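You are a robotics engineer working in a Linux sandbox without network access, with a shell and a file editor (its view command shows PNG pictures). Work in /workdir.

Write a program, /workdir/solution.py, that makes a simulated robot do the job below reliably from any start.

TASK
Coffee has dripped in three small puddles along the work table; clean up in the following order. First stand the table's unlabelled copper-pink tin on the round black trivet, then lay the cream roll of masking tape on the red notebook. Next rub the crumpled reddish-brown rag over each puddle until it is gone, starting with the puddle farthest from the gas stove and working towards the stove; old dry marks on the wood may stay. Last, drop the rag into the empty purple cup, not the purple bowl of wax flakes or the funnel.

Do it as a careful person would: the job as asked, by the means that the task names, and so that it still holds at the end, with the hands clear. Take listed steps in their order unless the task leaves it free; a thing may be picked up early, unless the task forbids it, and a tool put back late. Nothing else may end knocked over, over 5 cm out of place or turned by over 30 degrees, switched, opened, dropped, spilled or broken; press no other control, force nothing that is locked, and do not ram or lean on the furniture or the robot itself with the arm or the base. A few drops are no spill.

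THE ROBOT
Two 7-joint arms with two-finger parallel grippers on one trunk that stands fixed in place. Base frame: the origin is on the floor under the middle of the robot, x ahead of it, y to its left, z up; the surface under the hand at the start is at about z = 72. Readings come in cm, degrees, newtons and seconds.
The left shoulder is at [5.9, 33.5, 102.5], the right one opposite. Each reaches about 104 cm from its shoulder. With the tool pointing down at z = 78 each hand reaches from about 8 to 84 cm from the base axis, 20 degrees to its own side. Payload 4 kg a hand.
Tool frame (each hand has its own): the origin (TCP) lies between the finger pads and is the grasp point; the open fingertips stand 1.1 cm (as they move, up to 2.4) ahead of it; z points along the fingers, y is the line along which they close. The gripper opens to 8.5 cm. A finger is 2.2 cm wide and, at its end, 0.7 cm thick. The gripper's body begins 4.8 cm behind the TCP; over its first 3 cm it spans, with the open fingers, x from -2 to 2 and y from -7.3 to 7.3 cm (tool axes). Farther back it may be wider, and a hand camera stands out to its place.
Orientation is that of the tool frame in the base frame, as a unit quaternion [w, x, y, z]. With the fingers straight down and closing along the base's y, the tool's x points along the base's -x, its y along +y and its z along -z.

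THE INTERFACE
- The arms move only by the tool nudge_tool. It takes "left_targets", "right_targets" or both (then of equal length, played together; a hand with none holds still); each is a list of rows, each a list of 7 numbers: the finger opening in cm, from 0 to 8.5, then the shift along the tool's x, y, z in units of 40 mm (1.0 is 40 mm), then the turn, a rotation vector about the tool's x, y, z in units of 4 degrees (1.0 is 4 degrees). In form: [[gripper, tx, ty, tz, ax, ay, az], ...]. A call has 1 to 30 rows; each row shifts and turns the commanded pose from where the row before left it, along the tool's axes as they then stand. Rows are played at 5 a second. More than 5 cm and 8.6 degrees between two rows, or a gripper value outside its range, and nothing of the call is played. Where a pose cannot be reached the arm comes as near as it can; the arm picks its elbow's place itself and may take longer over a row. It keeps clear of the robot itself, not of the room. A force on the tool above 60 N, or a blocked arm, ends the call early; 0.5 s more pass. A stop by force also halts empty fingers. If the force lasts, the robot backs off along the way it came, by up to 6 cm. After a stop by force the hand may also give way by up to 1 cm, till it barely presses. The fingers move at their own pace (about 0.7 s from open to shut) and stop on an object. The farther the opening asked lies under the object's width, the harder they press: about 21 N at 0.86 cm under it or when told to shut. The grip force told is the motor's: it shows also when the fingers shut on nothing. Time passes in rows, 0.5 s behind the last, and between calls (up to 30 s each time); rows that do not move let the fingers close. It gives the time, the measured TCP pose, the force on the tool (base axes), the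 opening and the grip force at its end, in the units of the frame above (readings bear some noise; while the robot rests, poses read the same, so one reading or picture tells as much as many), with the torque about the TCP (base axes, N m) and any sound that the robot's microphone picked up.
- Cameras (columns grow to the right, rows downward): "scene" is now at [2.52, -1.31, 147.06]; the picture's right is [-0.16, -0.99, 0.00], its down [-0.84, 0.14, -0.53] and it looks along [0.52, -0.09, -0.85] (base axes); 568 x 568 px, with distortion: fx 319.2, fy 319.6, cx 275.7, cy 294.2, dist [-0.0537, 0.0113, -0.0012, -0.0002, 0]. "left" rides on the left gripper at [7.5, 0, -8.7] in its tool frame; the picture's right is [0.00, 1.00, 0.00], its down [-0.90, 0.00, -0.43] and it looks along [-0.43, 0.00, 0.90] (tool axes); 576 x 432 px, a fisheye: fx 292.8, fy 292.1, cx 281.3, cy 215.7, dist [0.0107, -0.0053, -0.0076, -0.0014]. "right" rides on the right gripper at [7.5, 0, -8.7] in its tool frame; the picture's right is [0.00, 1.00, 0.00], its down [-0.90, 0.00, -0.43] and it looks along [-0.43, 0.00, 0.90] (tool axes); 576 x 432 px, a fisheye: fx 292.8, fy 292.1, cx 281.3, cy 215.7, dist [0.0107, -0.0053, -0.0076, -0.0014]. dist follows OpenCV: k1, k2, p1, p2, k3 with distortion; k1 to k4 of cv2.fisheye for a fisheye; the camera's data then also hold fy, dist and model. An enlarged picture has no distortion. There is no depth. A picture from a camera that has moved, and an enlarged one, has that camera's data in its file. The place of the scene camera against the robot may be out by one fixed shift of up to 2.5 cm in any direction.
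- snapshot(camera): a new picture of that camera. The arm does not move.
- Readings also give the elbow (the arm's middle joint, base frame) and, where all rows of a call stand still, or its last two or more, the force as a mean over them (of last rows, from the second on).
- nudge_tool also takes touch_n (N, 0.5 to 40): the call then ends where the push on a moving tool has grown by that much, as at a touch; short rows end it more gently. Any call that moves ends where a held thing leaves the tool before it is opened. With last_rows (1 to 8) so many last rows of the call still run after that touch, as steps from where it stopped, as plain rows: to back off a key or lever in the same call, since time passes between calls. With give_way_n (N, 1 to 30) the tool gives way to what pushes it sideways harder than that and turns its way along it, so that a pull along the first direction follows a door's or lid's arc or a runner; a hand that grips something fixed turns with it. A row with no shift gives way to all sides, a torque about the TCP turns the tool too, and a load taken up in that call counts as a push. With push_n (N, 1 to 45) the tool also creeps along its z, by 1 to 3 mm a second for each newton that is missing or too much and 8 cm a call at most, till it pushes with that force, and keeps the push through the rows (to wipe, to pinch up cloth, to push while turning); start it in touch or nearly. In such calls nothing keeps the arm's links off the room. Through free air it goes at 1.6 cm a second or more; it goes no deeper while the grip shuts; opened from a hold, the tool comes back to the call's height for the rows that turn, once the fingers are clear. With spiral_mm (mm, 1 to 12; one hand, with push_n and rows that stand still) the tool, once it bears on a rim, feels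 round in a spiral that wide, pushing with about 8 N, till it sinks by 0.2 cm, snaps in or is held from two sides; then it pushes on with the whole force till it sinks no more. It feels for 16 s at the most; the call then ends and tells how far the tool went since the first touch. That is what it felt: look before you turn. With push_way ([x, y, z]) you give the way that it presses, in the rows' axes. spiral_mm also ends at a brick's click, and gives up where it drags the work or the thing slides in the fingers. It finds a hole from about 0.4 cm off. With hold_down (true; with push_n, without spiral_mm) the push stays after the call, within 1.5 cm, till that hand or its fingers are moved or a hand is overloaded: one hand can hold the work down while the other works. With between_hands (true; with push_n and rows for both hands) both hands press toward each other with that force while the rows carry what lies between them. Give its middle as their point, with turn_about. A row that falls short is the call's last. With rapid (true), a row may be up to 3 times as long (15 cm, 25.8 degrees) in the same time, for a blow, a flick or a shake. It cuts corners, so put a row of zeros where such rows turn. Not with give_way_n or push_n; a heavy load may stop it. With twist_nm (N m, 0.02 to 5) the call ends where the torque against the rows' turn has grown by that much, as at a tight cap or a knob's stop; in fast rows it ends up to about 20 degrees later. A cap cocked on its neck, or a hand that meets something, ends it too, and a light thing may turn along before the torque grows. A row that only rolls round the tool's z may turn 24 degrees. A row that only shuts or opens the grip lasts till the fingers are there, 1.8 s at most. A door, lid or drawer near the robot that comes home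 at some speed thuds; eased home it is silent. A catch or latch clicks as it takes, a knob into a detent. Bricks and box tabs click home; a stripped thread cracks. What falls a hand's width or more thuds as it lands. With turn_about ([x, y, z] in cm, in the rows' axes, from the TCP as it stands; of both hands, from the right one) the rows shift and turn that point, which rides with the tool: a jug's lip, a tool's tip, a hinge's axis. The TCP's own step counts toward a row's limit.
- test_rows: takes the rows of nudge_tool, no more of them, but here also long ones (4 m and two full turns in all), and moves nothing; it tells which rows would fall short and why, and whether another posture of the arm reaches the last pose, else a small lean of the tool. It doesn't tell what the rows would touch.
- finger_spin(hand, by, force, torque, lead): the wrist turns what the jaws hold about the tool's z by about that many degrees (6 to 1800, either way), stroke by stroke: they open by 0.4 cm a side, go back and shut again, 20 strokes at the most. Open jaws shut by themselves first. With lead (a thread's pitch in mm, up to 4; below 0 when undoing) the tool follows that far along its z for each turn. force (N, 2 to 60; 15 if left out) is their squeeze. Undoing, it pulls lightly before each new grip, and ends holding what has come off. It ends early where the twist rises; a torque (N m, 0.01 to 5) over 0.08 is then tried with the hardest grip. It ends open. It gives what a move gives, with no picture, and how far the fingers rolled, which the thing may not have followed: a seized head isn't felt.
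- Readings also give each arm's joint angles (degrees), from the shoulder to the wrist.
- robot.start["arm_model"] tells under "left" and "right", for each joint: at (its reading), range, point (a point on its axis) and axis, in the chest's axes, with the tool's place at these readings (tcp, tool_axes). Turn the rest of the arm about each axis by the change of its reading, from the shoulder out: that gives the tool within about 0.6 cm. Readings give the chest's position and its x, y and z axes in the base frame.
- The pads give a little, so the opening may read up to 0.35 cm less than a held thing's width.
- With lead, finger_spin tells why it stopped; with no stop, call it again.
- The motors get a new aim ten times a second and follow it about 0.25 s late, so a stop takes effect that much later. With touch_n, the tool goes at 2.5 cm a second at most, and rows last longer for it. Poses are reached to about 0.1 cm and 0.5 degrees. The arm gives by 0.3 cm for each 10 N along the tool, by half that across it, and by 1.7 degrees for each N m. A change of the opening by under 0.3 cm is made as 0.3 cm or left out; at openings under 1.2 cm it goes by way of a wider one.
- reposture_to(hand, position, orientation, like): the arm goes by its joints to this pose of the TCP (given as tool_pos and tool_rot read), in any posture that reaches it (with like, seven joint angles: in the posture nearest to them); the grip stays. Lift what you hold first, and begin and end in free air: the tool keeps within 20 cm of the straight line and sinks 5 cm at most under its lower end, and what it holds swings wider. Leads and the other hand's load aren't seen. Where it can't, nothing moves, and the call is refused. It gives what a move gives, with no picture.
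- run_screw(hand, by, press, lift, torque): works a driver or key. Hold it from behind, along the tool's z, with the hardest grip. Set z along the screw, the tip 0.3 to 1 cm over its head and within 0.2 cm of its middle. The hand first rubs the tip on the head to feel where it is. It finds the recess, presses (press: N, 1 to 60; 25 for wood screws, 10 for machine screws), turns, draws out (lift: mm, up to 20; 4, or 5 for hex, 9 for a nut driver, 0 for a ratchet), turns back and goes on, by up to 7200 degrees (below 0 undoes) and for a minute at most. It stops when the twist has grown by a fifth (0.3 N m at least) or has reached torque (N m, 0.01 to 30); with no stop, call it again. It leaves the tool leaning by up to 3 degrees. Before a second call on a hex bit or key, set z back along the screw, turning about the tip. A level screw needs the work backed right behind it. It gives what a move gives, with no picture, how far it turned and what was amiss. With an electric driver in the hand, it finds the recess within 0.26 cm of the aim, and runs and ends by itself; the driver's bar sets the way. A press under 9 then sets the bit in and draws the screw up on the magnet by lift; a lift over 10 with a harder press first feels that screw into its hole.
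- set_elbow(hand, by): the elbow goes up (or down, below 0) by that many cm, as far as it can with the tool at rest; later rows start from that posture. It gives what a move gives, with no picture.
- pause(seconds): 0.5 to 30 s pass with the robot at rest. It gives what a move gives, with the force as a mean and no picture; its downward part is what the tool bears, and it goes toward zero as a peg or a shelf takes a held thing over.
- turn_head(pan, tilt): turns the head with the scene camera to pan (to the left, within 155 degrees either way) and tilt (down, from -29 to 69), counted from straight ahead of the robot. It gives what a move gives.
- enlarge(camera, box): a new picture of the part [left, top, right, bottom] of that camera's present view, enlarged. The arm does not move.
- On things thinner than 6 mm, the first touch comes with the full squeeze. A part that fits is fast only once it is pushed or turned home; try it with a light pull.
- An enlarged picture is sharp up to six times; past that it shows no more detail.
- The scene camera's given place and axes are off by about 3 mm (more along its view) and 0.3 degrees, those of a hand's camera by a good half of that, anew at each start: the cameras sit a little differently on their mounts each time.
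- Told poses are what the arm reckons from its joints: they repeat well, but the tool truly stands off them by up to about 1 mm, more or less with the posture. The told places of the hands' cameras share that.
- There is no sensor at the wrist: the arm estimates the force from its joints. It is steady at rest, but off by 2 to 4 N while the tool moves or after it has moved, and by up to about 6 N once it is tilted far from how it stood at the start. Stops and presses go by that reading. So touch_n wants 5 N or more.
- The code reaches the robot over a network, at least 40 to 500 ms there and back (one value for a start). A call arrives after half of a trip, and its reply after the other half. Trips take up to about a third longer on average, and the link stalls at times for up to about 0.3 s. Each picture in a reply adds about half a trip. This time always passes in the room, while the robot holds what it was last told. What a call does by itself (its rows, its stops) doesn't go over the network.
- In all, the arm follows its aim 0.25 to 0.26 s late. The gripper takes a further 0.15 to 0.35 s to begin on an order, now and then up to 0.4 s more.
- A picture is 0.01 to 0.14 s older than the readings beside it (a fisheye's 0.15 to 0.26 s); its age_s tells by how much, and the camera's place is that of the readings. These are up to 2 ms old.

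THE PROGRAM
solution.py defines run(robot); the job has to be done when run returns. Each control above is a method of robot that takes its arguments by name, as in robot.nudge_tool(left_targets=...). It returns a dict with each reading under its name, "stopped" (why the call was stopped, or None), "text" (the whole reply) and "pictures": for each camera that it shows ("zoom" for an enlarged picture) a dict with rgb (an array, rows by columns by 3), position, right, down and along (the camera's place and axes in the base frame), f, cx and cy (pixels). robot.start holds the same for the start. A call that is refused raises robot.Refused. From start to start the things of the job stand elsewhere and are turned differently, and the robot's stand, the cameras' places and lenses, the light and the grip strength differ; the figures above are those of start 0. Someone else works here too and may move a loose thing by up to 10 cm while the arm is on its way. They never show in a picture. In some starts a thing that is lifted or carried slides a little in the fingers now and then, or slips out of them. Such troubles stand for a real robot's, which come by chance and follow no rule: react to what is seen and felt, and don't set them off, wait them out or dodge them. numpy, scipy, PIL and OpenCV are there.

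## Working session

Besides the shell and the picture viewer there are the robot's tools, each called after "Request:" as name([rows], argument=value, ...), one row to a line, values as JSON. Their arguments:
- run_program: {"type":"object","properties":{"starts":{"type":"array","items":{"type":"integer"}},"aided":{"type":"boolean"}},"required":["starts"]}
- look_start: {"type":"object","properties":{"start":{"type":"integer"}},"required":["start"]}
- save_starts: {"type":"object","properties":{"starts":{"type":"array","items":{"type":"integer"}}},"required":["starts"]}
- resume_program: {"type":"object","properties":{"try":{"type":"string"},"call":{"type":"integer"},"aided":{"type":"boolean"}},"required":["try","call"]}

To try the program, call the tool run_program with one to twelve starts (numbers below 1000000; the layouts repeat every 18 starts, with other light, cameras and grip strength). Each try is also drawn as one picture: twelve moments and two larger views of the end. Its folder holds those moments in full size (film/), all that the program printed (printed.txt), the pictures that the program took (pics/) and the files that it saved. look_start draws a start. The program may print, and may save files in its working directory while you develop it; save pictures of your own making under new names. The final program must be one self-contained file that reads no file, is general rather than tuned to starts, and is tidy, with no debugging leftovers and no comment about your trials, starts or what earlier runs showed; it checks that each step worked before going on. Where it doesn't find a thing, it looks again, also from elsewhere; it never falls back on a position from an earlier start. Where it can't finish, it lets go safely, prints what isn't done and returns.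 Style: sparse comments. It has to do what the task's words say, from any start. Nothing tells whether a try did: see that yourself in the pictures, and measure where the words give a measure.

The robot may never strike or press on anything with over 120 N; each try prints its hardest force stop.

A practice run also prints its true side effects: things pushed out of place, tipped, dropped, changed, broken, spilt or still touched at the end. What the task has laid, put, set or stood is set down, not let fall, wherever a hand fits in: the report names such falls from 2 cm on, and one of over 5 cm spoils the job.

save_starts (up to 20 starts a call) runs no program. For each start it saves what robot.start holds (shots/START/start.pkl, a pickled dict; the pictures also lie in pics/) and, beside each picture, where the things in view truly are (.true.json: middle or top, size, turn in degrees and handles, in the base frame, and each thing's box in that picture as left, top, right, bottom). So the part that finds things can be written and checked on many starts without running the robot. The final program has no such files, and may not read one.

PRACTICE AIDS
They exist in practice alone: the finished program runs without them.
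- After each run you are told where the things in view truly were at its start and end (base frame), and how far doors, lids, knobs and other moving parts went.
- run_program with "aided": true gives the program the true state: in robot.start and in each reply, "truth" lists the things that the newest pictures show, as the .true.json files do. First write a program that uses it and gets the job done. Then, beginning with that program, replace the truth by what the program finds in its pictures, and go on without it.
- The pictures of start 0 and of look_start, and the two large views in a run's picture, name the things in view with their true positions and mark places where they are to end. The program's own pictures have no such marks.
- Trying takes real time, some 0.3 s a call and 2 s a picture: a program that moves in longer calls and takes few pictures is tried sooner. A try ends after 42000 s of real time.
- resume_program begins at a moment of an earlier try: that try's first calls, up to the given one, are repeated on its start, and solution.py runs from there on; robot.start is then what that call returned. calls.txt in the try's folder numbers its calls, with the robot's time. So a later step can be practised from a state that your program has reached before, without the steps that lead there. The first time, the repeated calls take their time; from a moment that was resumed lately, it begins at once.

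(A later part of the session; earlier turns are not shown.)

View /workdir/dev/left0.png

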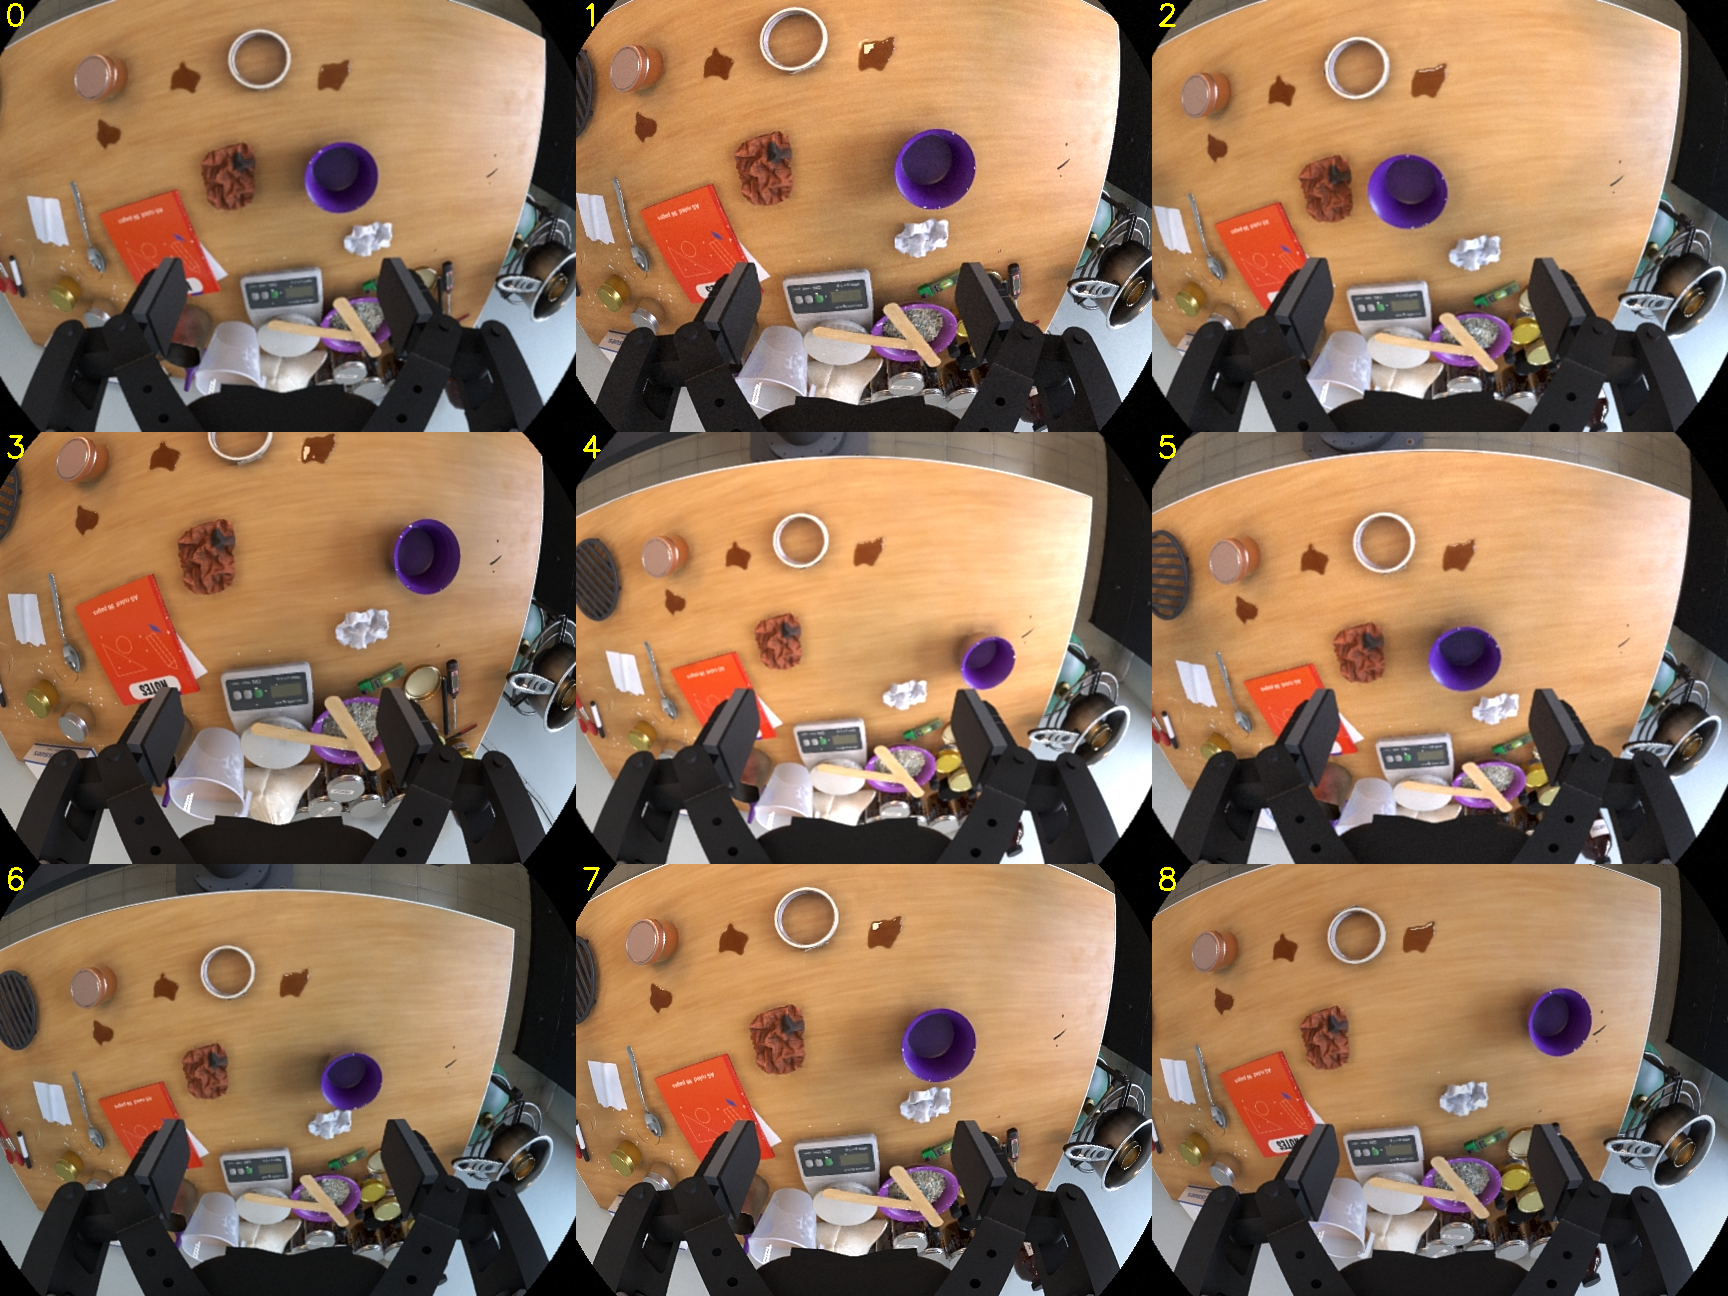

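View /workdir/dev/right1.png

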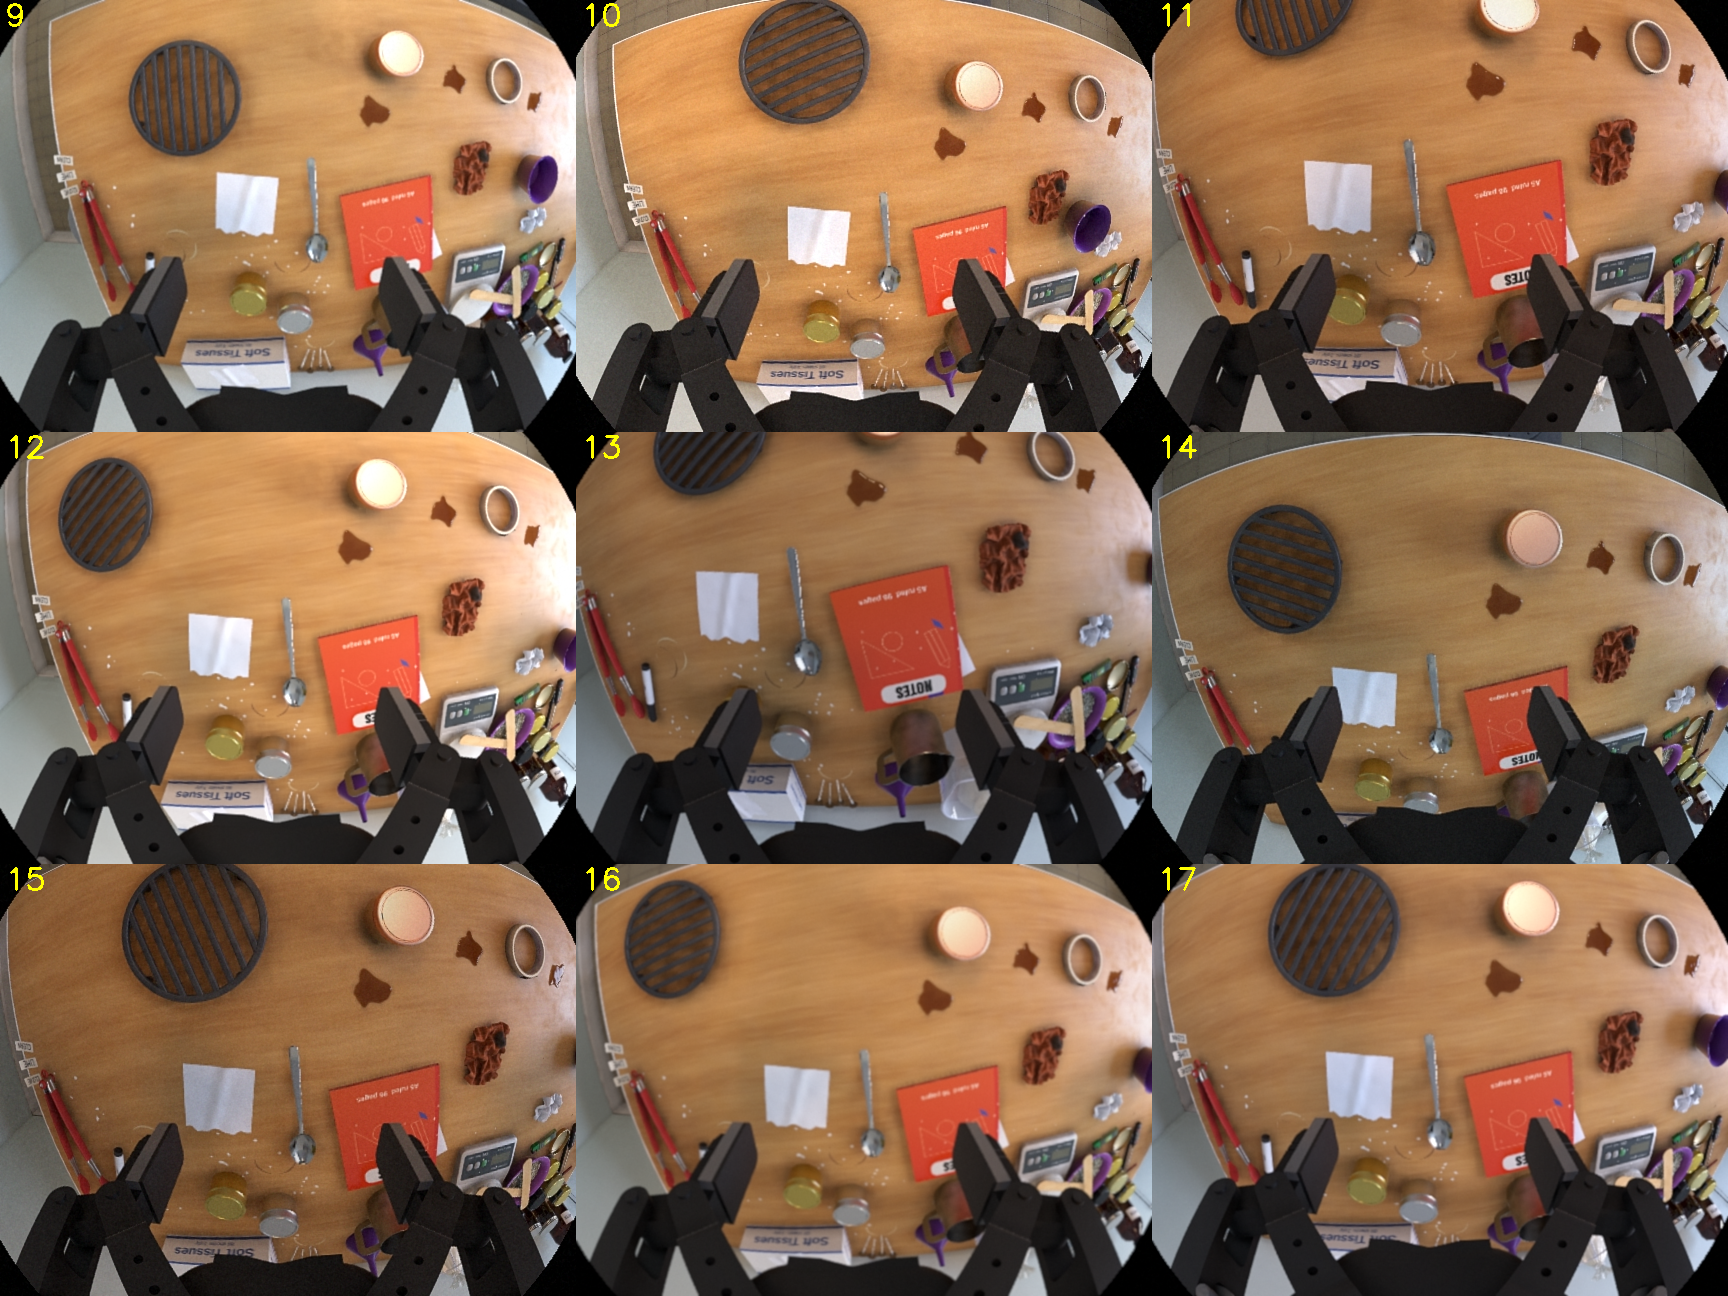

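```bash
cd /workdir; cat > dev/lib.py <<'EOF'
import numpy as np, cv2, pickle
from scipy.spatial.transform import Rotation as Rot

def quat_R(q):
    return Rot.from_quat([q[1],q[2],q[3],q[0]]).as_matrix()
def down(yaw=0.0, pitch=0.0):
    return Rot.from_euler('z',yaw,degrees=True).as_matrix()@Rot.from_euler('y',180+pitch,degrees=True).as_matrix()

class Bot:
    def __init__(s,robot):
        s.r=robot; s.last=robot.start; s.grip={'left':8.5,'right':8.5}; s.n=0
        s.truth=robot.start.get('truth')
    def note(s,rep,tag=''):
        if 'left_tool_pos' in rep: s.last=rep
        if rep.get('truth'): s.truth=rep['truth']
        return rep
    def pos(s,h): return np.array(s.last[h+'_tool_pos'],float)
    def R(s,h): return quat_R(s.last[h+'_tool_rot'])
    def rows(s,h,pts,step=4.0,astep=8.0):
        p,R=s.pos(h),s.R(h); rows=[]
        for q,Q in pts:
            q=np.array(q,float); Q=R if Q is None else Q
            rv=Rot.from_matrix(R.T@Q).as_rotvec()
            n=max(1,int(np.ceil(max(np.linalg.norm(q-p)/step,np.degrees(np.linalg.norm(rv))/astep))))
            d=(q-p)/n; dR=Rot.from_rotvec(rv/n).as_matrix()
            for i in range(n):
                rows.append([s.grip[h],*(R.T@d/4),*(np.degrees(rv)/n/4)]); R=R@dR
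            p=q
        return [[float(v) for v in r] for r in rows]
    def play(s,h,rows,**kw):
        for i in range(0,len(rows),30):
            rep=s.note(s.r.nudge_tool(**{h+'_targets':rows[i:i+30]},**kw))
            s.log(h,rep)
            if rep['stopped']: break
        return rep
    def log(s,h,rep):
        print(f"t={rep['time']:.1f}",h,rep[h+'_tool_pos'],'F',rep[h+'_wrist_force'],'w',rep[h+'_gripper_width'],'g',rep[h+'_grasp_force'],rep['stopped'],list(rep.get('pictures',{})))
    def go(s,h,p,R=None,step=4.0,**kw):
        return s.play(h,s.rows(h,[(p,R)],step),**kw)
    def jaws(s,h,w,n=3,**kw):
        s.grip[h]=w
        return s.play(h,[[w,0,0,0,0,0,0]]*n,**kw)
    def save(s,tag,rep):
        pickle.dump(rep,open(f'{s.n:03d}_{tag}.pkl','wb')); s.n+=1
    def thing(s,name,near=None):
        T=s.truth['things'] if isinstance(s.truth,dict) else s.truth
        c=[t for t in T if t['name']==name]
        return c
EOF
cat dev/lib.py > solution.py; cat >> solution.py <<'EOF'

def run(robot):
    b=Bot(robot)
    print(type(b.truth)); print(b.truth)
    tin=min(b.thing('empty tin'),key=lambda t:t['centre'][0])['centre']
    tri=b.thing('trivet')[0]; tri=tri.get('top',tri.get('centre'))
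    tape=b.thing('masking tape roll')[0]['centre']
    rag=b.thing('rag')[0]['centre']
    rep=robot.enlarge(camera='scene',box=[100,250,290,380]); print(rep['text']); print(rep.keys()); print({k:v for k,v in rep['pictures']['zoom'].items() if k!='rgb'},rep['pictures']['zoom']['rgb'].shape)
    rep=robot.snapshot(camera='left'); print(rep['text']); print(rep.keys())
    rep=b.go('right',[tin[0],tin[1],86],down()); print(rep['text'])
    b.save('tin',robot.snapshot(camera='right'))
    b.go('right',[tin[0],tin[1],74.2],down(),step=2.5)
    b.jaws('right',5.5,4)
    b.save('tin',robot.snapshot(camera='right'))
    b.go('right',[tin[0],tin[1],79],down(),step=2)
    b.go('right',[tri[0],tri[1],79],down(),step=3)
    b.save('tin',robot.snapshot(camera='right'))
    rep=b.go('right',[tri[0],tri[1],75],down(),step=0.4,touch_n=5); print(rep['text'])
    b.jaws('right',8.5,4)
    b.go('right',[tri[0],tri[1],95],down())
    b.save('tin',robot.snapshot(camera='right'))
    b.go('left',[tape[0],tape[1],84],down())
    b.save('tape',robot.snapshot(camera='left'))
    robot.enlarge(camera='left',box=[170,60,400,250])
    b.go('left',[rag[0],rag[1],84],down())
    b.save('rag',robot.snapshot(camera='left'))
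    robot.enlarge(camera='left',box=[170,60,400,250])
    rep=robot.turn_head(pan=45,tilt=45); print(rep['text'])
    robot.snapshot(camera='scene')
EOF
```

```text
(no output)
```

Request:
run_program(starts=[0], aided=true)

```text
start 0: the program ran to its end; ended at 22 s after 22 calls; force stops 0; side effects: none; picture: runs/003_start0/film.png
truly, at the start (base frame, cm): empty tin middle [38.0, -3.0, 74.7], turned -90.0 degrees; trivet top [33.6, -41.2, 73.8], turned -164.0 degrees; masking tape roll middle [38.0, 20.0, 72.9], turned -90.0 degrees; notebook middle [68.8, 1.0, 72.3], turned -76.0 degrees; rag middle [55.0, 15.1, 72.8], its own corners [[50.5, 18.7, 72.5], [51.6, 11.7, 72.0], [59.0, 11.6, 72.5], [59.1, 18.4, 72.6]], 62% lying open; plastic cup middle [53.6, 30.9, 74.8], turned 169.0 degrees; tin lid middle [38.0, -3.0, 76.9], turned -90.0 degrees; fresh tissue middle [62.9, -25.0, 72.1], its own corners [[58.1, -19.5, 72.1], [57.0, -29.4, 72.0], [67.3, -30.5, 72.0], [68.2, -20.6, 72.0]], 100% lying open; spoon middle [64.0, -13.5, 72.9], turned 6.0 degrees; strip of masking tape middle [41.9, 21.3, 72.9], turned 108.0 degrees; tin lid middle [79.5, -25.0, 76.9], turned -50.0 degrees; notebook cover middle [68.8, 1.0, 72.6], turned to -0.0 degrees (shut 0.0, open 178.0); crumpled tissue middle [65.5, 37.4, 72.9], its own corners [[62.8, 41.0, 72.6], [63.4, 34.7, 72.0], [68.2, 34.4, 72.0], [67.6, 39.9, 72.1]], 61% lying open; empty tin middle [79.5, -25.0, 74.7], turned -50.0 degrees; scale power button middle [75.7, 21.7, 74.4], slid to -0.0 (shut 0.0, open 0.1); scale tare button middle [76.0, 20.0, 74.4], slid to -0.0 (shut 0.0, open 0.1)
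truly, at the end (base frame, cm): empty tin middle [36.5, -21.4, 74.7], turned -107.0 degrees; trivet top [33.6, -41.2, 73.8], turned -164.0 degrees; masking tape roll middle [38.0, 20.0, 72.9], turned -90.0 degrees; notebook middle [68.8, 1.0, 72.3], turned -76.0 degrees; rag middle [55.0, 15.1, 72.8], its own corners [[50.5, 18.7, 72.5], [51.6, 11.7, 72.0], [59.0, 11.6, 72.5], [59.1, 18.4, 72.6]], 62% lying open; plastic cup middle [53.6, 30.9, 74.8], turned 169.0 degrees; strip of masking tape middle [41.9, 21.3, 72.9], turned 108.0 degrees; trivet middle [33.6, -41.2, 72.9], turned -164.0 degrees; paper tissue middle [71.5, 6.3, 72.0], its own corners [[64.3, 7.6, 72.0], [69.7, -0.8, 72.0], [78.7, 4.9, 72.0], [73.3, 13.3, 72.0]], 100% lying open; notebook cover middle [68.8, 1.0, 72.6], turned to -0.0 degrees (shut 0.0, open 178.0); scale light button middle [76.2, 18.3, 74.4], slid to -0.0 (shut 0.0, open 0.1); scale tare button middle [76.0, 20.0, 74.4], slid to -0.0 (shut 0.0, open 0.1); scale power button middle [75.7, 21.7, 74.4], slid to -0.0 (shut 0.0, open 0.1); tin lid middle [36.5, -21.4, 76.9], turned -107.0 degrees; crumpled tissue middle [65.5, 37.4, 72.9], its own corners [[62.8, 41.0, 72.6], [63.4, 34.7, 72.0], [68.2, 34.4, 72.0], [67.6, 39.9, 72.1]], 61% lying open; kitchen scale middle [81.9, 23.9, 74.1], turned -83.0 degrees
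truly, parts that move: notebook cover turns from 0 (shut) to 178 (open) degrees: -0 at the start, -0 to -0 on the way, -0 at the end; scale power button slides from 0 (shut) to 1 (open) mm: -0 at the start, -0 to -0 on the way, -0 at the end; scale tare button slides from 0 (shut) to 1 (open) mm: -0 at the start, -0 to -0 on the way, -0 at the end; scale light button slides from 0 (shut) to 1 (open) mm: -0 at the start, -0 to -0 on the way, -0 at the end
ne []
t=7.6 right [38.02, -3.04, 79.08] F [-0.6, 0.5, -2.3] w 6.91 g 19.8 None []
t=10.0 right [35.75, -22.7, 79.32] F [-0.3, 0.2, 0.7] w 5.62 g 1.9 stopped in row 7 (right hand): the held thing left the tool; the commanded pose is now the measured one []
t=11.4 right [35.79, -22.9, 79.34] F [-1.0, 0.0, 1.7] w 5.54 g 0.9 stopped in row 3 (right hand): the force on the tool changed by as much as was asked; the commanded pose now lies on the row's line, as far along as the tool got []
time: 11.4
left_tool_pos: [49.26, 22.96, 104.69]
left_tool_rot: [0.0, 0.0, 1.0, 0.0]
left_wrist_force: [-0.8, -0.3, -0.4]
left_ft_torque: [-0.09, -0.16, -0.16]
left_gripper_width: 8.53
left_grasp_force: 0.2
left_joint angles: [-12.7, 23.5, -38.7, 82.2, 14.7, 79.4, 153.7]
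left_elbow: [21.79, 37.3, 141.2]
right_tool_pos: [35.79, -22.9, 79.34]
right_tool_rot: [0.002, -0.001, 1.0, 0.003]
right_wrist_force: [-1.0, 0.0, 1.7]
right_ft_torque: [-0.21, -0.23, -0.05]
right_gripper_width: 5.54
right_grasp_force: 0.9
right_joint angles: [-5.6, 32.7, -32.0, 129.7, 38.9, 26.8, 122.2]
right_elbow: [28.31, -35.79, 138.09]
right joints allow a turn about the tool's z of: [360.0, -90.0]
chest position: [-0.02, 0.01, 102.48]
chest axes: [[1.0, 0.0, 0.0], [0.0, 1.0, 0.0], [0.0, 0.0, 1.0]]
head pan, tilt: [-9.2, 58.0]
stopped in row 3 (right hand): the force on the tool changed by as much as was asked; the commanded pose now lies on the row's line, as far along as the tool got
t=13.4 right [35.81, -22.79, 79.22] F [-0.6, -0.8, -1.2] w 8.53 g 0.1 None []
t=15.8 right [33.51, -41.38, 94.89] F [-0.6, 0.6, -1.5] w 8.53 g 0.0 None []
t=17.8 left [37.97, 19.99, 83.96] F [0.8, 0.9, -0.5] w 8.53 g 0.1 None []
t=19.9 left [55.02, 15.09, 84.01] F [0.5, 1.1, -1.1] w 8.53 g 0.0 None []
time: 22.1
left_tool_pos: [54.99, 15.11, 84.05]
left_tool_rot: [0.0, 0.0, 1.0, 0.0]
left_wrist_force: [1.0, 0.6, -1.4]
left_ft_torque: [-0.05, 0.05, -0.09]
left_gripper_width: 8.53
left_grasp_force: 0.1
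left_joint angles: [2.2, 44.9, -30.7, 86.6, 25.9, 55.7, 139.7]
left_elbow: [35.5, 32.5, 132.5]
right_tool_pos: [33.57, -41.31, 94.88]
right_tool_rot: [-0.002, -0.001, 1.0, 0.001]
right_wrist_force: [-0.8, -0.4, -0.5]
right_ft_torque: [0.02, -0.18, 0.01]
right_gripper_width: 8.53
right_grasp_force: 0.1
right_joint angles: [-77.5, 16.5, -72.5, 119.8, 18.8, 56.8, 175.1]
right_elbow: [7.5, -44.29, 143.0]
chest position: [-0.02, 0.01, 102.48]
chest axes: [[1.0, 0.0, 0.0], [0.0, 1.0, 0.0], [0.0, 0.0, 1.0]]
head pan, tilt: [44.9, 45.1]
```

```bash
cd /workdir/runs/003_start0; ls . pics film; head -c 6000 printed.txt | cut -c1-700; cat calls.txt | cut -c1-200
```

```text
.:
000_tin.pkl
001_tin.pkl
002_tin.pkl
003_tin.pkl
004_tape.pkl
005_rag.pkl
calls.txt
film
film.png
pics
printed.txt
solution.py

film:
00_0s.png
01_0s.png
02_6s.png
03_6s.png
04_11s.png
05_11s.png
06_18s.png
07_18s.png
08_22s.png
09_22s.png
10_22s.png
11_22s.png

pics:
000_left.json
000_left.png
000_right.json
000_right.png
000_scene.json
000_scene.png
001_zoom.json
001_zoom.png
002_left.json
002_left.png
004_right.json
004_right.png
008_right.json
008_right.png
011_right.json
011_right.png
016_right.json
016_right.png
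019_left.json
019_left.png
020_zoom.json
020_zoom.png
022_left.json
022_left.png
023_zoom.json
023_zoom.png
025_scene.json
025_scene.png
<class 'list'>
[{'name': 'empty tin', 'centre': [38.0, -3.0, 74.7], 'size': [6.5, 6.5, 5.3], 'yaw': -90.0, 'tilt': 0, 'foot_top_z': [72.0, 77.3]}, {'name': 'trivet', 'top': [33.6, -41.2, 73.8], 'size': [12.2, 12.2], 'yaw': -164.0}, {'name': 'masking tape roll', 'centre': [38.0, 20.0, 72.9], 'size': [8.1, 8.0, 1.8], 'yaw': -90.0, 'tilt': 0, 'foot_top_z': [72.0, 73.8]}, {'name': 'notebook', 'centre': [68.8, 1.0, 72.3], 'size': [16.5, 20.5, 0.6], 'yaw': -76.0, 'tilt': 0, 'foot_top_z': [72.0, 72.6]}, {'name': 'rag', 'centre': [55.0, 15.1, 72.8], 'corners': [[59.0, 11.6, 72.5], [59.1, 18.4, 72.6], [50.3, 18.5, 72.7], [51.6, 11.7, 72.0]], 'top_z': 73.9, 'own_corners': [[50.5, 18.7, 72.5], [51.6, 11.7, 72.0], [59
2.93 times; it has an f, cx and cy of its own
dict_keys(['stopped', 'text', '2.93 times; it has an f, cx and cy of its own', 'truth', 'pictures'])
{'position': array([  2.52,  -1.31, 147.06]), 'right': array([-0.16  , -0.9871,  0.    ]), 'down': array([-0.8368,  0.1356, -0.5305]), 'along': array([ 0.5236, -0.0849, -0.8477]), 'f': 936.3, 'cx': 525.7, 'cy': 221.1, 'age_s': 0.022} (568, 568, 3)
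taken
dict_keys(['stopped', 'text', 'taken', 'truth', 'pictures'])
t=2.4 right [37.99, -3.03, 85.98] F [-0.6, -0.6, -1.0] w 8.53 g 0.1 None []
time: 2.4
left_tool_pos: [49.27, 22.96, 104.68]
left_tool_rot: [0.0, 0.0, 1.0, 0.0]
left_wrist_force: [0.0, -0.1, 0.0]
left_ft_torque: [0.0, 0.0, -0.01]
left_gripper_width: 8.53
left_grasp_force: 0.1
left_joint angles: [-12.7, 23.5, -38.7, 82.2, 14.7, 79.4, 153.7]
left_elbow: [21.79, 37.3, 141.2]
right_tool_pos: [37.99, -3.03, 85.98]
right_tool_rot: [0.001, 0.001, 1.0, -0.002]
right_wrist_force: [-0.6, -0.6, -1.0]
right_ft_torque: [0.05, -0.18, -0.04]
right_gripper_width: 8.53
right_grasp_force: 0.1
right_joint angles: [18.5, 36.1, -37.0, 102.7, 27.5, 50.6, 111.7]
right_elbow: [29.41, -25.91, 136.7]
right joints allow a turn about the tool's z of: [360.0, -100.0]
chest position: [-0.02, 0.01, 102.48]
chest axes: [[1.0, 0.0, 0.0], [0.0, 1.0, 0.0], [0.0, 0.0, 1.0]]
head pan, tilt: [-9.2, 58.0]
t=4.4 right [37.98, -2.92, 74.2] F [-0.3, 0.8, 0.2] w 8.53 g 0.0 None []
t=6.2 right [37.98, -2.93, 74.19] F [-0.3, 0.6, 0.0] w 6.91 g 19.3 None []
t=7.6 right [38.02, -3.04, 79.08] F [-0.6, 0.5, -2.3] w 6.91 g 19.8 None []
t=10.0 right [35.75, -22.7, 79.32] F [-0.3, 0.2, 0.7] w 5.62 g 1.9 stopped in row 7 (right hand): the held thing left the tool; the commanded pose is now the measured one []
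t=11.4 right [35.79, -22.9, 79.34] F [-1.0, 0.0, 1.7] w 5.54 g 0.9 stopped in row 3 (right hand): the force on the tool changed by as much as was asked; the commanded pose now lies on the row's line, as far along as the tool got []
time: 11.4
left_tool_pos: [49.26, 22.96, 104.69]
left_tool_rot: [0.0, 0.0, 1.0, 0.0]
left_wrist_force: [-0.8, -0.3, -0.4]
left_ft_torque: [-0.09, -0.16, -0.16]
left_gripper_width: 8.53
left_grasp_force: 0.2
left_joint angles: [-12.7, 23.5, -38.7, 82.2, 14.7, 79.4, 153.7]
left_elbow: [21.79, 37.3, 141.2]
right_tool_pos: [35.79, -22.9, 79.34]
right_tool_rot: [0.002, -0.001, 1.0, 0.003]
right_wrist_force: [-1.0, 0.0, 1.7]
right_ft_torque: [-0.21, -0.23, -0.05]
right_gripper_width: 5.54
right_grasp_force: 0.9
right_joint angles: [-5.6, 32.7, -32.0, 129.7, 38.9, 26.8, 122.2]
right_elbow: [28.31, -35.79, 138.09]
right joints allow a turn about the tool's z of: [360.0, -90.0]
chest position: [-0.02, 0.01, 102.48]
chest axes: [[1.0, 0.0, 0.0], [0.0, 1.0, 0.0], [0.0, 0.0, 1.0]]
head pan, tilt: [-9.2, 58.0]
stopped in row 3 (right hand): the force on the tool changed by as much as was asked; the commanded pose now lies on the row's line, as far along as the tool got
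t=13.4 right [35.81, -22.79, 79.22] F [-0.6, -0.8, -1.2] w 8.53 g 0.1 None []
t=15.8 right [33.51, -41.38, 94.89] F [-0.6, 0.6, -1.5] w 8.53 g 0.0 None []
t=17.8 left [37.97, 19.99, 83.96] F [0.8, 0.9, -0.5] w 8.53 g 0.1 None []
t=19.9 left [55.02, 15.09, 84.01] F [0.5, 1.1, -1.1] w 8.53 g 0.0 None []
time: 22.1
left
1 0.1 s enlarge
2 0.3 s snapshot
3 2.4 s nudge_tool
4 2.5 s snapshot
5 4.4 s nudge_tool
6 6.2 s nudge_tool
7 6.3 s snapshot
8 7.6 s nudge_tool
9 10.0 s nudge_tool
10 10.2 s snapshot
11 11.4 s nudge_tool
12 13.4 s nudge_tool
13 15.8 s nudge_tool
14 15.9 s snapshot
15 17.8 s nudge_tool
16 17.9 s snapshot
17 18.1 s enlarge
18 19.9 s nudge_tool
19 20.1 s snapshot
20 20.3 s enlarge
21 22.1 s turn_head
22 22.2 s snapshot
```

View /workdir/runs/003_start0/film.png

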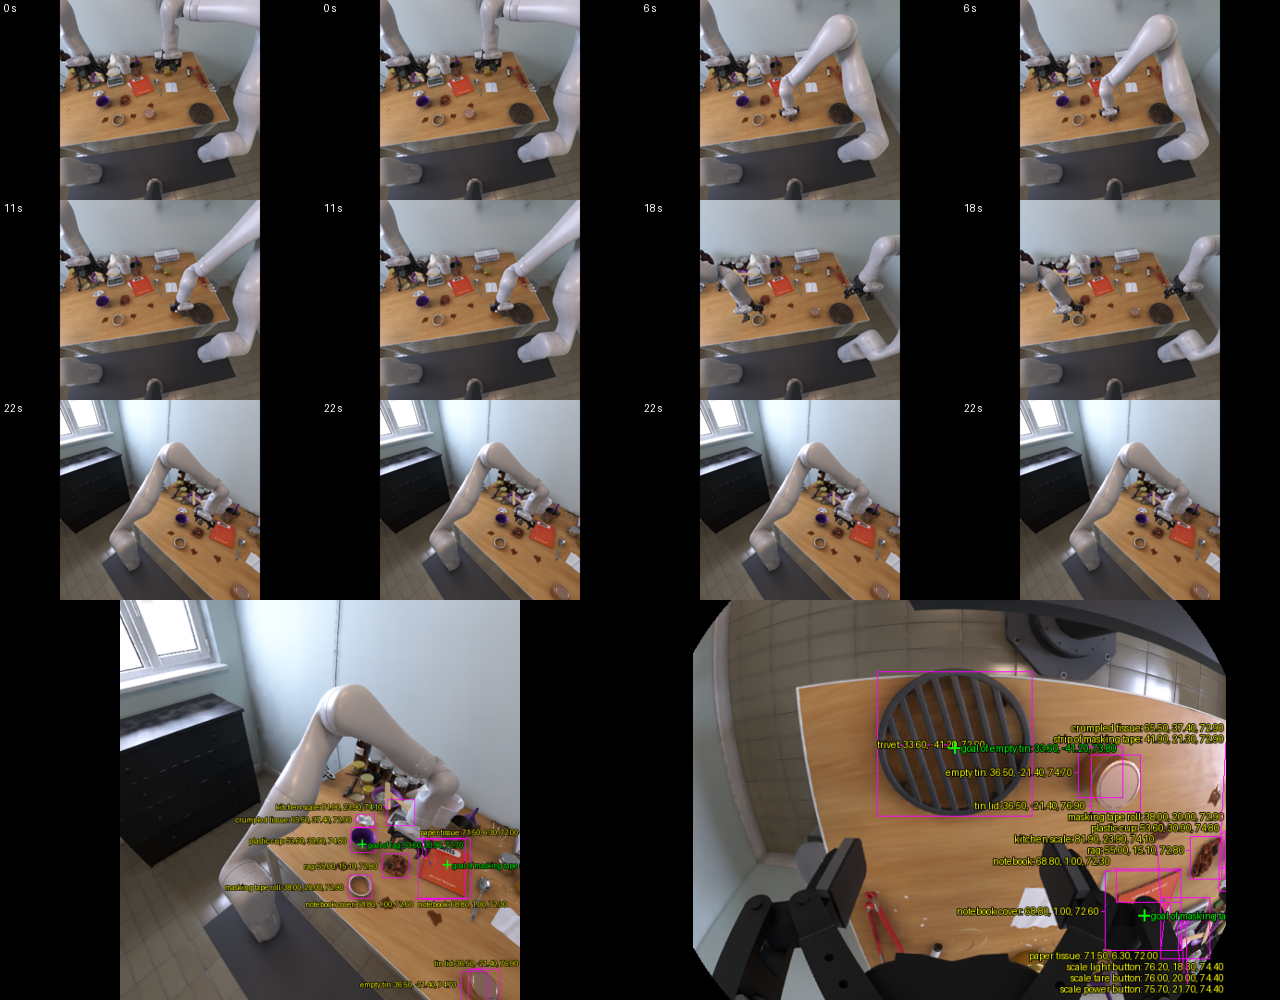

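```bash
cd /workdir; cat > dev/mont.py <<'EOF'
import sys,cv2,numpy as np
def mont(files,out,cols=3,size=(576,432)):
    ims=[]
    for f in files:
        i=cv2.imread(f) if isinstance(f,str) else f
        s=min(size[0]/i.shape[1],size[1]/i.shape[0]); i=cv2.resize(i,None,fx=s,fy=s,interpolation=cv2.INTER_AREA)
        c=np.zeros((size[1],size[0],3),np.uint8); c[:i.shape[0],:i.shape[1]]=i[:size[1],:size[0]]
        if isinstance(f,str): cv2.putText(c,f.split('/')[-1][:-4],(5,18),0,.55,(0,255,255),2)
        ims.append(c)
    while len(ims)%cols: ims.append(np.zeros_like(ims[0]))
    cv2.imwrite(out,np.vstack([np.hstack(ims[k:k+cols]) for k in range(0,len(ims),cols)]))
if __name__=='__main__':
    mont(sys.argv[2:],'/workdir/dev/m.png',int(sys.argv[1]))
EOF
cd runs/003_start0/pics; python3 /workdir/dev/mont.py 3 001_zoom.png 004_right.png 008_right.png 011_right.png 019_left.png 020_zoom.png 022_left.png 023_zoom.png 025_scene.png
```

```text
(no output)
```

View /workdir/dev/m.png

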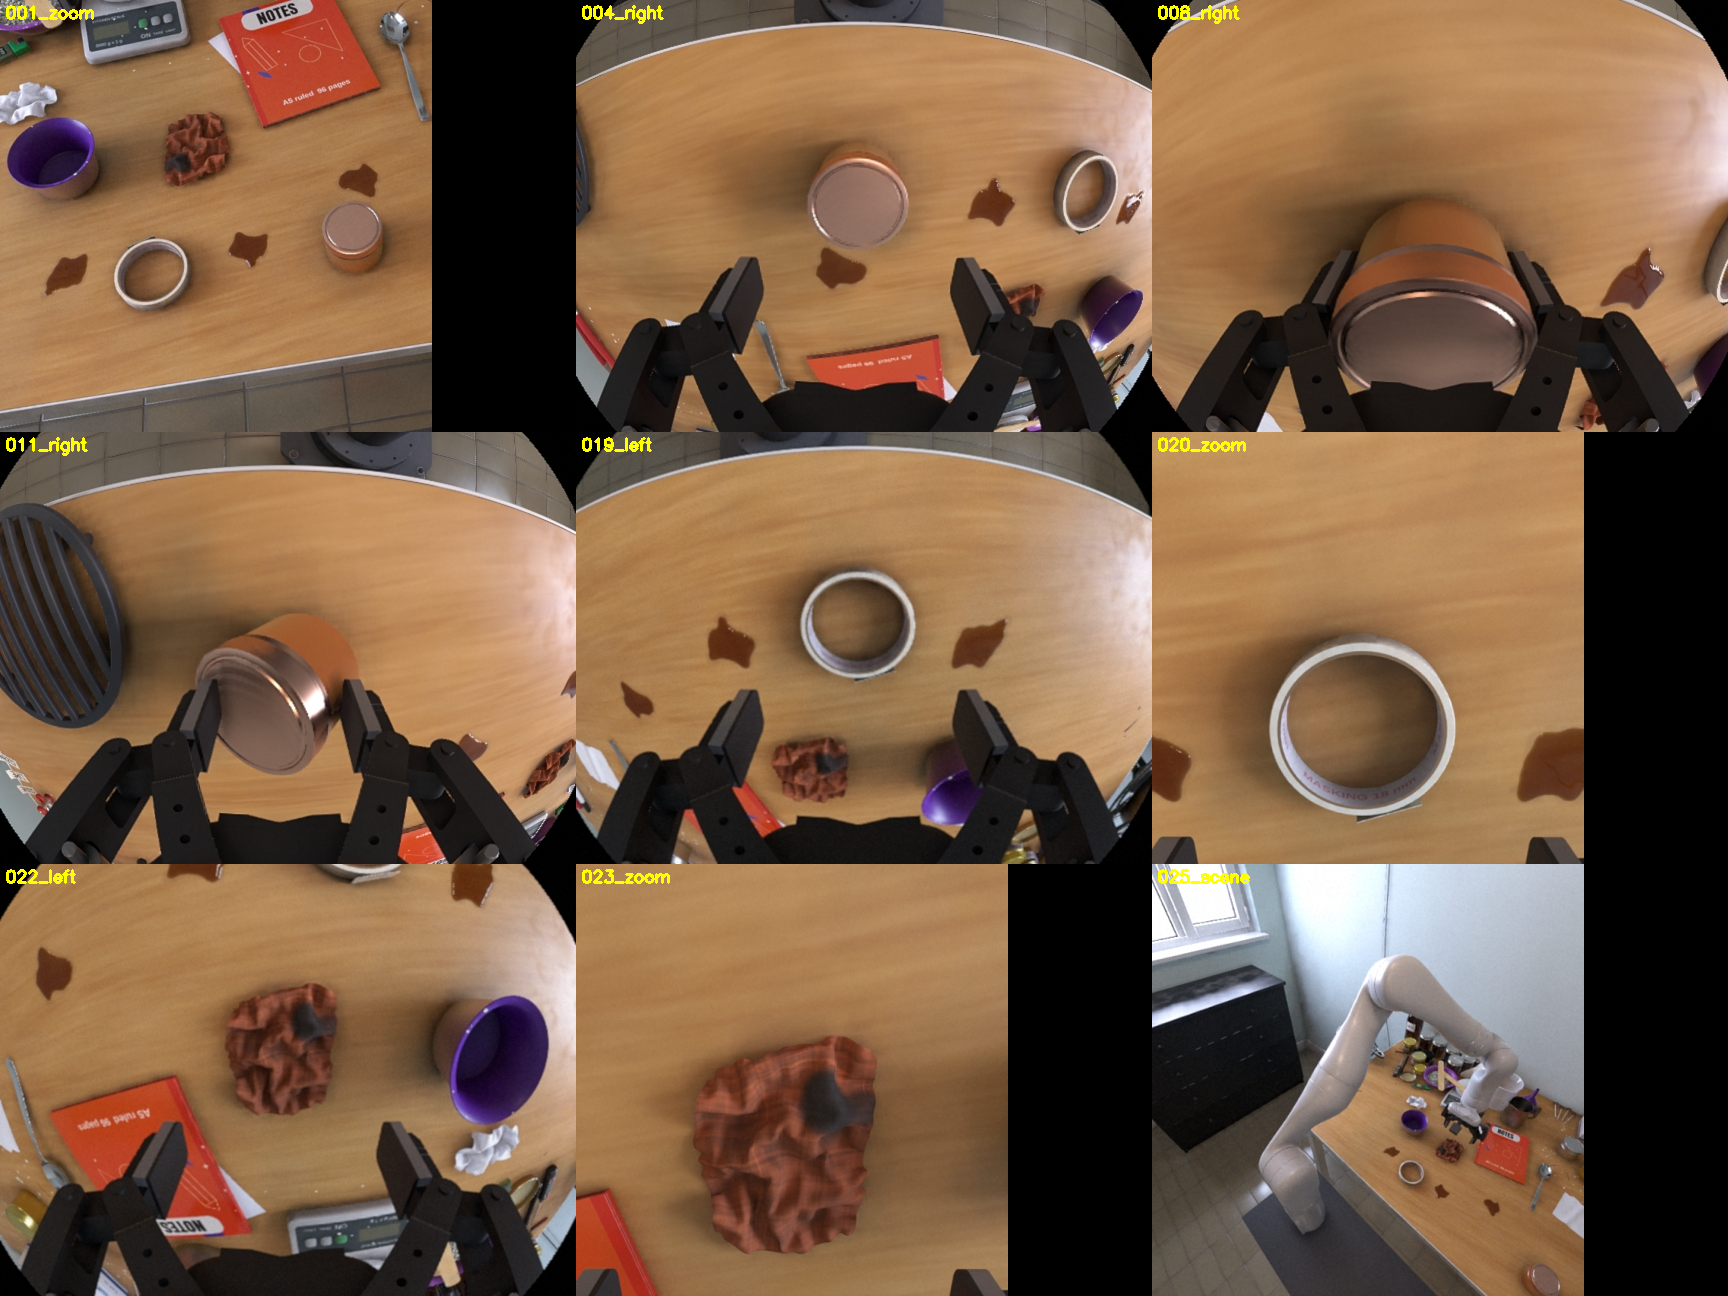

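```bash
cd /workdir; cat dev/lib.py > solution.py; cat >> solution.py <<'EOF'

def run(robot):
    b=Bot(robot)
    tin=min(b.thing('empty tin'),key=lambda t:t['centre'][0])['centre']
    tri=b.thing('trivet')[0]; tri=tri.get('top',tri.get('centre'))
    tape=b.thing('masking tape roll')[0]['centre']
    rag=b.thing('rag')[0]['centre']
    nb=b.thing('notebook')[0]['centre']
    cup=b.thing('plastic cup')[0]['centre']
    rep=b.go('right',[tin[0],tin[1],82],down())
    Z=75.8
    b.go('right',[tin[0],tin[1],Z],down(),step=2.5)
    b.jaws('right',0,4)
    robot.snapshot(camera='right')
    b.go('right',[tin[0],tin[1],Z+2.8],down(),step=2)
    b.go('right',[tri[0],tri[1],Z+2.8],down(),step=3)
    robot.snapshot(camera='right')
    rep=b.go('right',[tri[0],tri[1],Z+1],down(),step=0.3,touch_n=6)
    b.jaws('right',8.5,4)
    b.go('right',[*b.pos('right')[:2],95],down())
    robot.snapshot(camera='right')
    b.grip['left']=3.5
    g=np.array([tape[0],tape[1]+3.8])
    b.go('left',[*g,80],down())
    b.go('left',[*g,74.2],down(),step=2)
    b.jaws('left',0,4)
    robot.snapshot(camera='left')
    b.go('left',[*g,77],down(),step=2)
    robot.snapshot(camera='left')
    b.go('left',[nb[0],nb[1]+3.8,77.5],down(),step=3)
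    robot.snapshot(camera='left')
    b.go('left',[nb[0],nb[1]+3.8,73.8],down(),step=.3,touch_n=6)
    b.jaws('left',3,4)
    b.go('left',[nb[0],nb[1]+3.8,85],down())
    robot.snapshot(camera='left')
    b.grip['left']=5
    b.go('left',[rag[0],rag[1],80],down())
    b.go('left',[rag[0],rag[1],72],down(),step=.5,touch_n=6)
    robot.snapshot(camera='left')
    b.go('left',b.pos('left')+[0,0,0.9],down())
    b.jaws('left',0,4)
    robot.snapshot(camera='left')
    b.go('left',[rag[0],rag[1],84],down(),step=2)
    print(b.thing('rag'))
    robot.snapshot(camera='left')
    robot.enlarge(camera='scene',box=[100,220,260,380])
EOF
```

```text
(no output)
```

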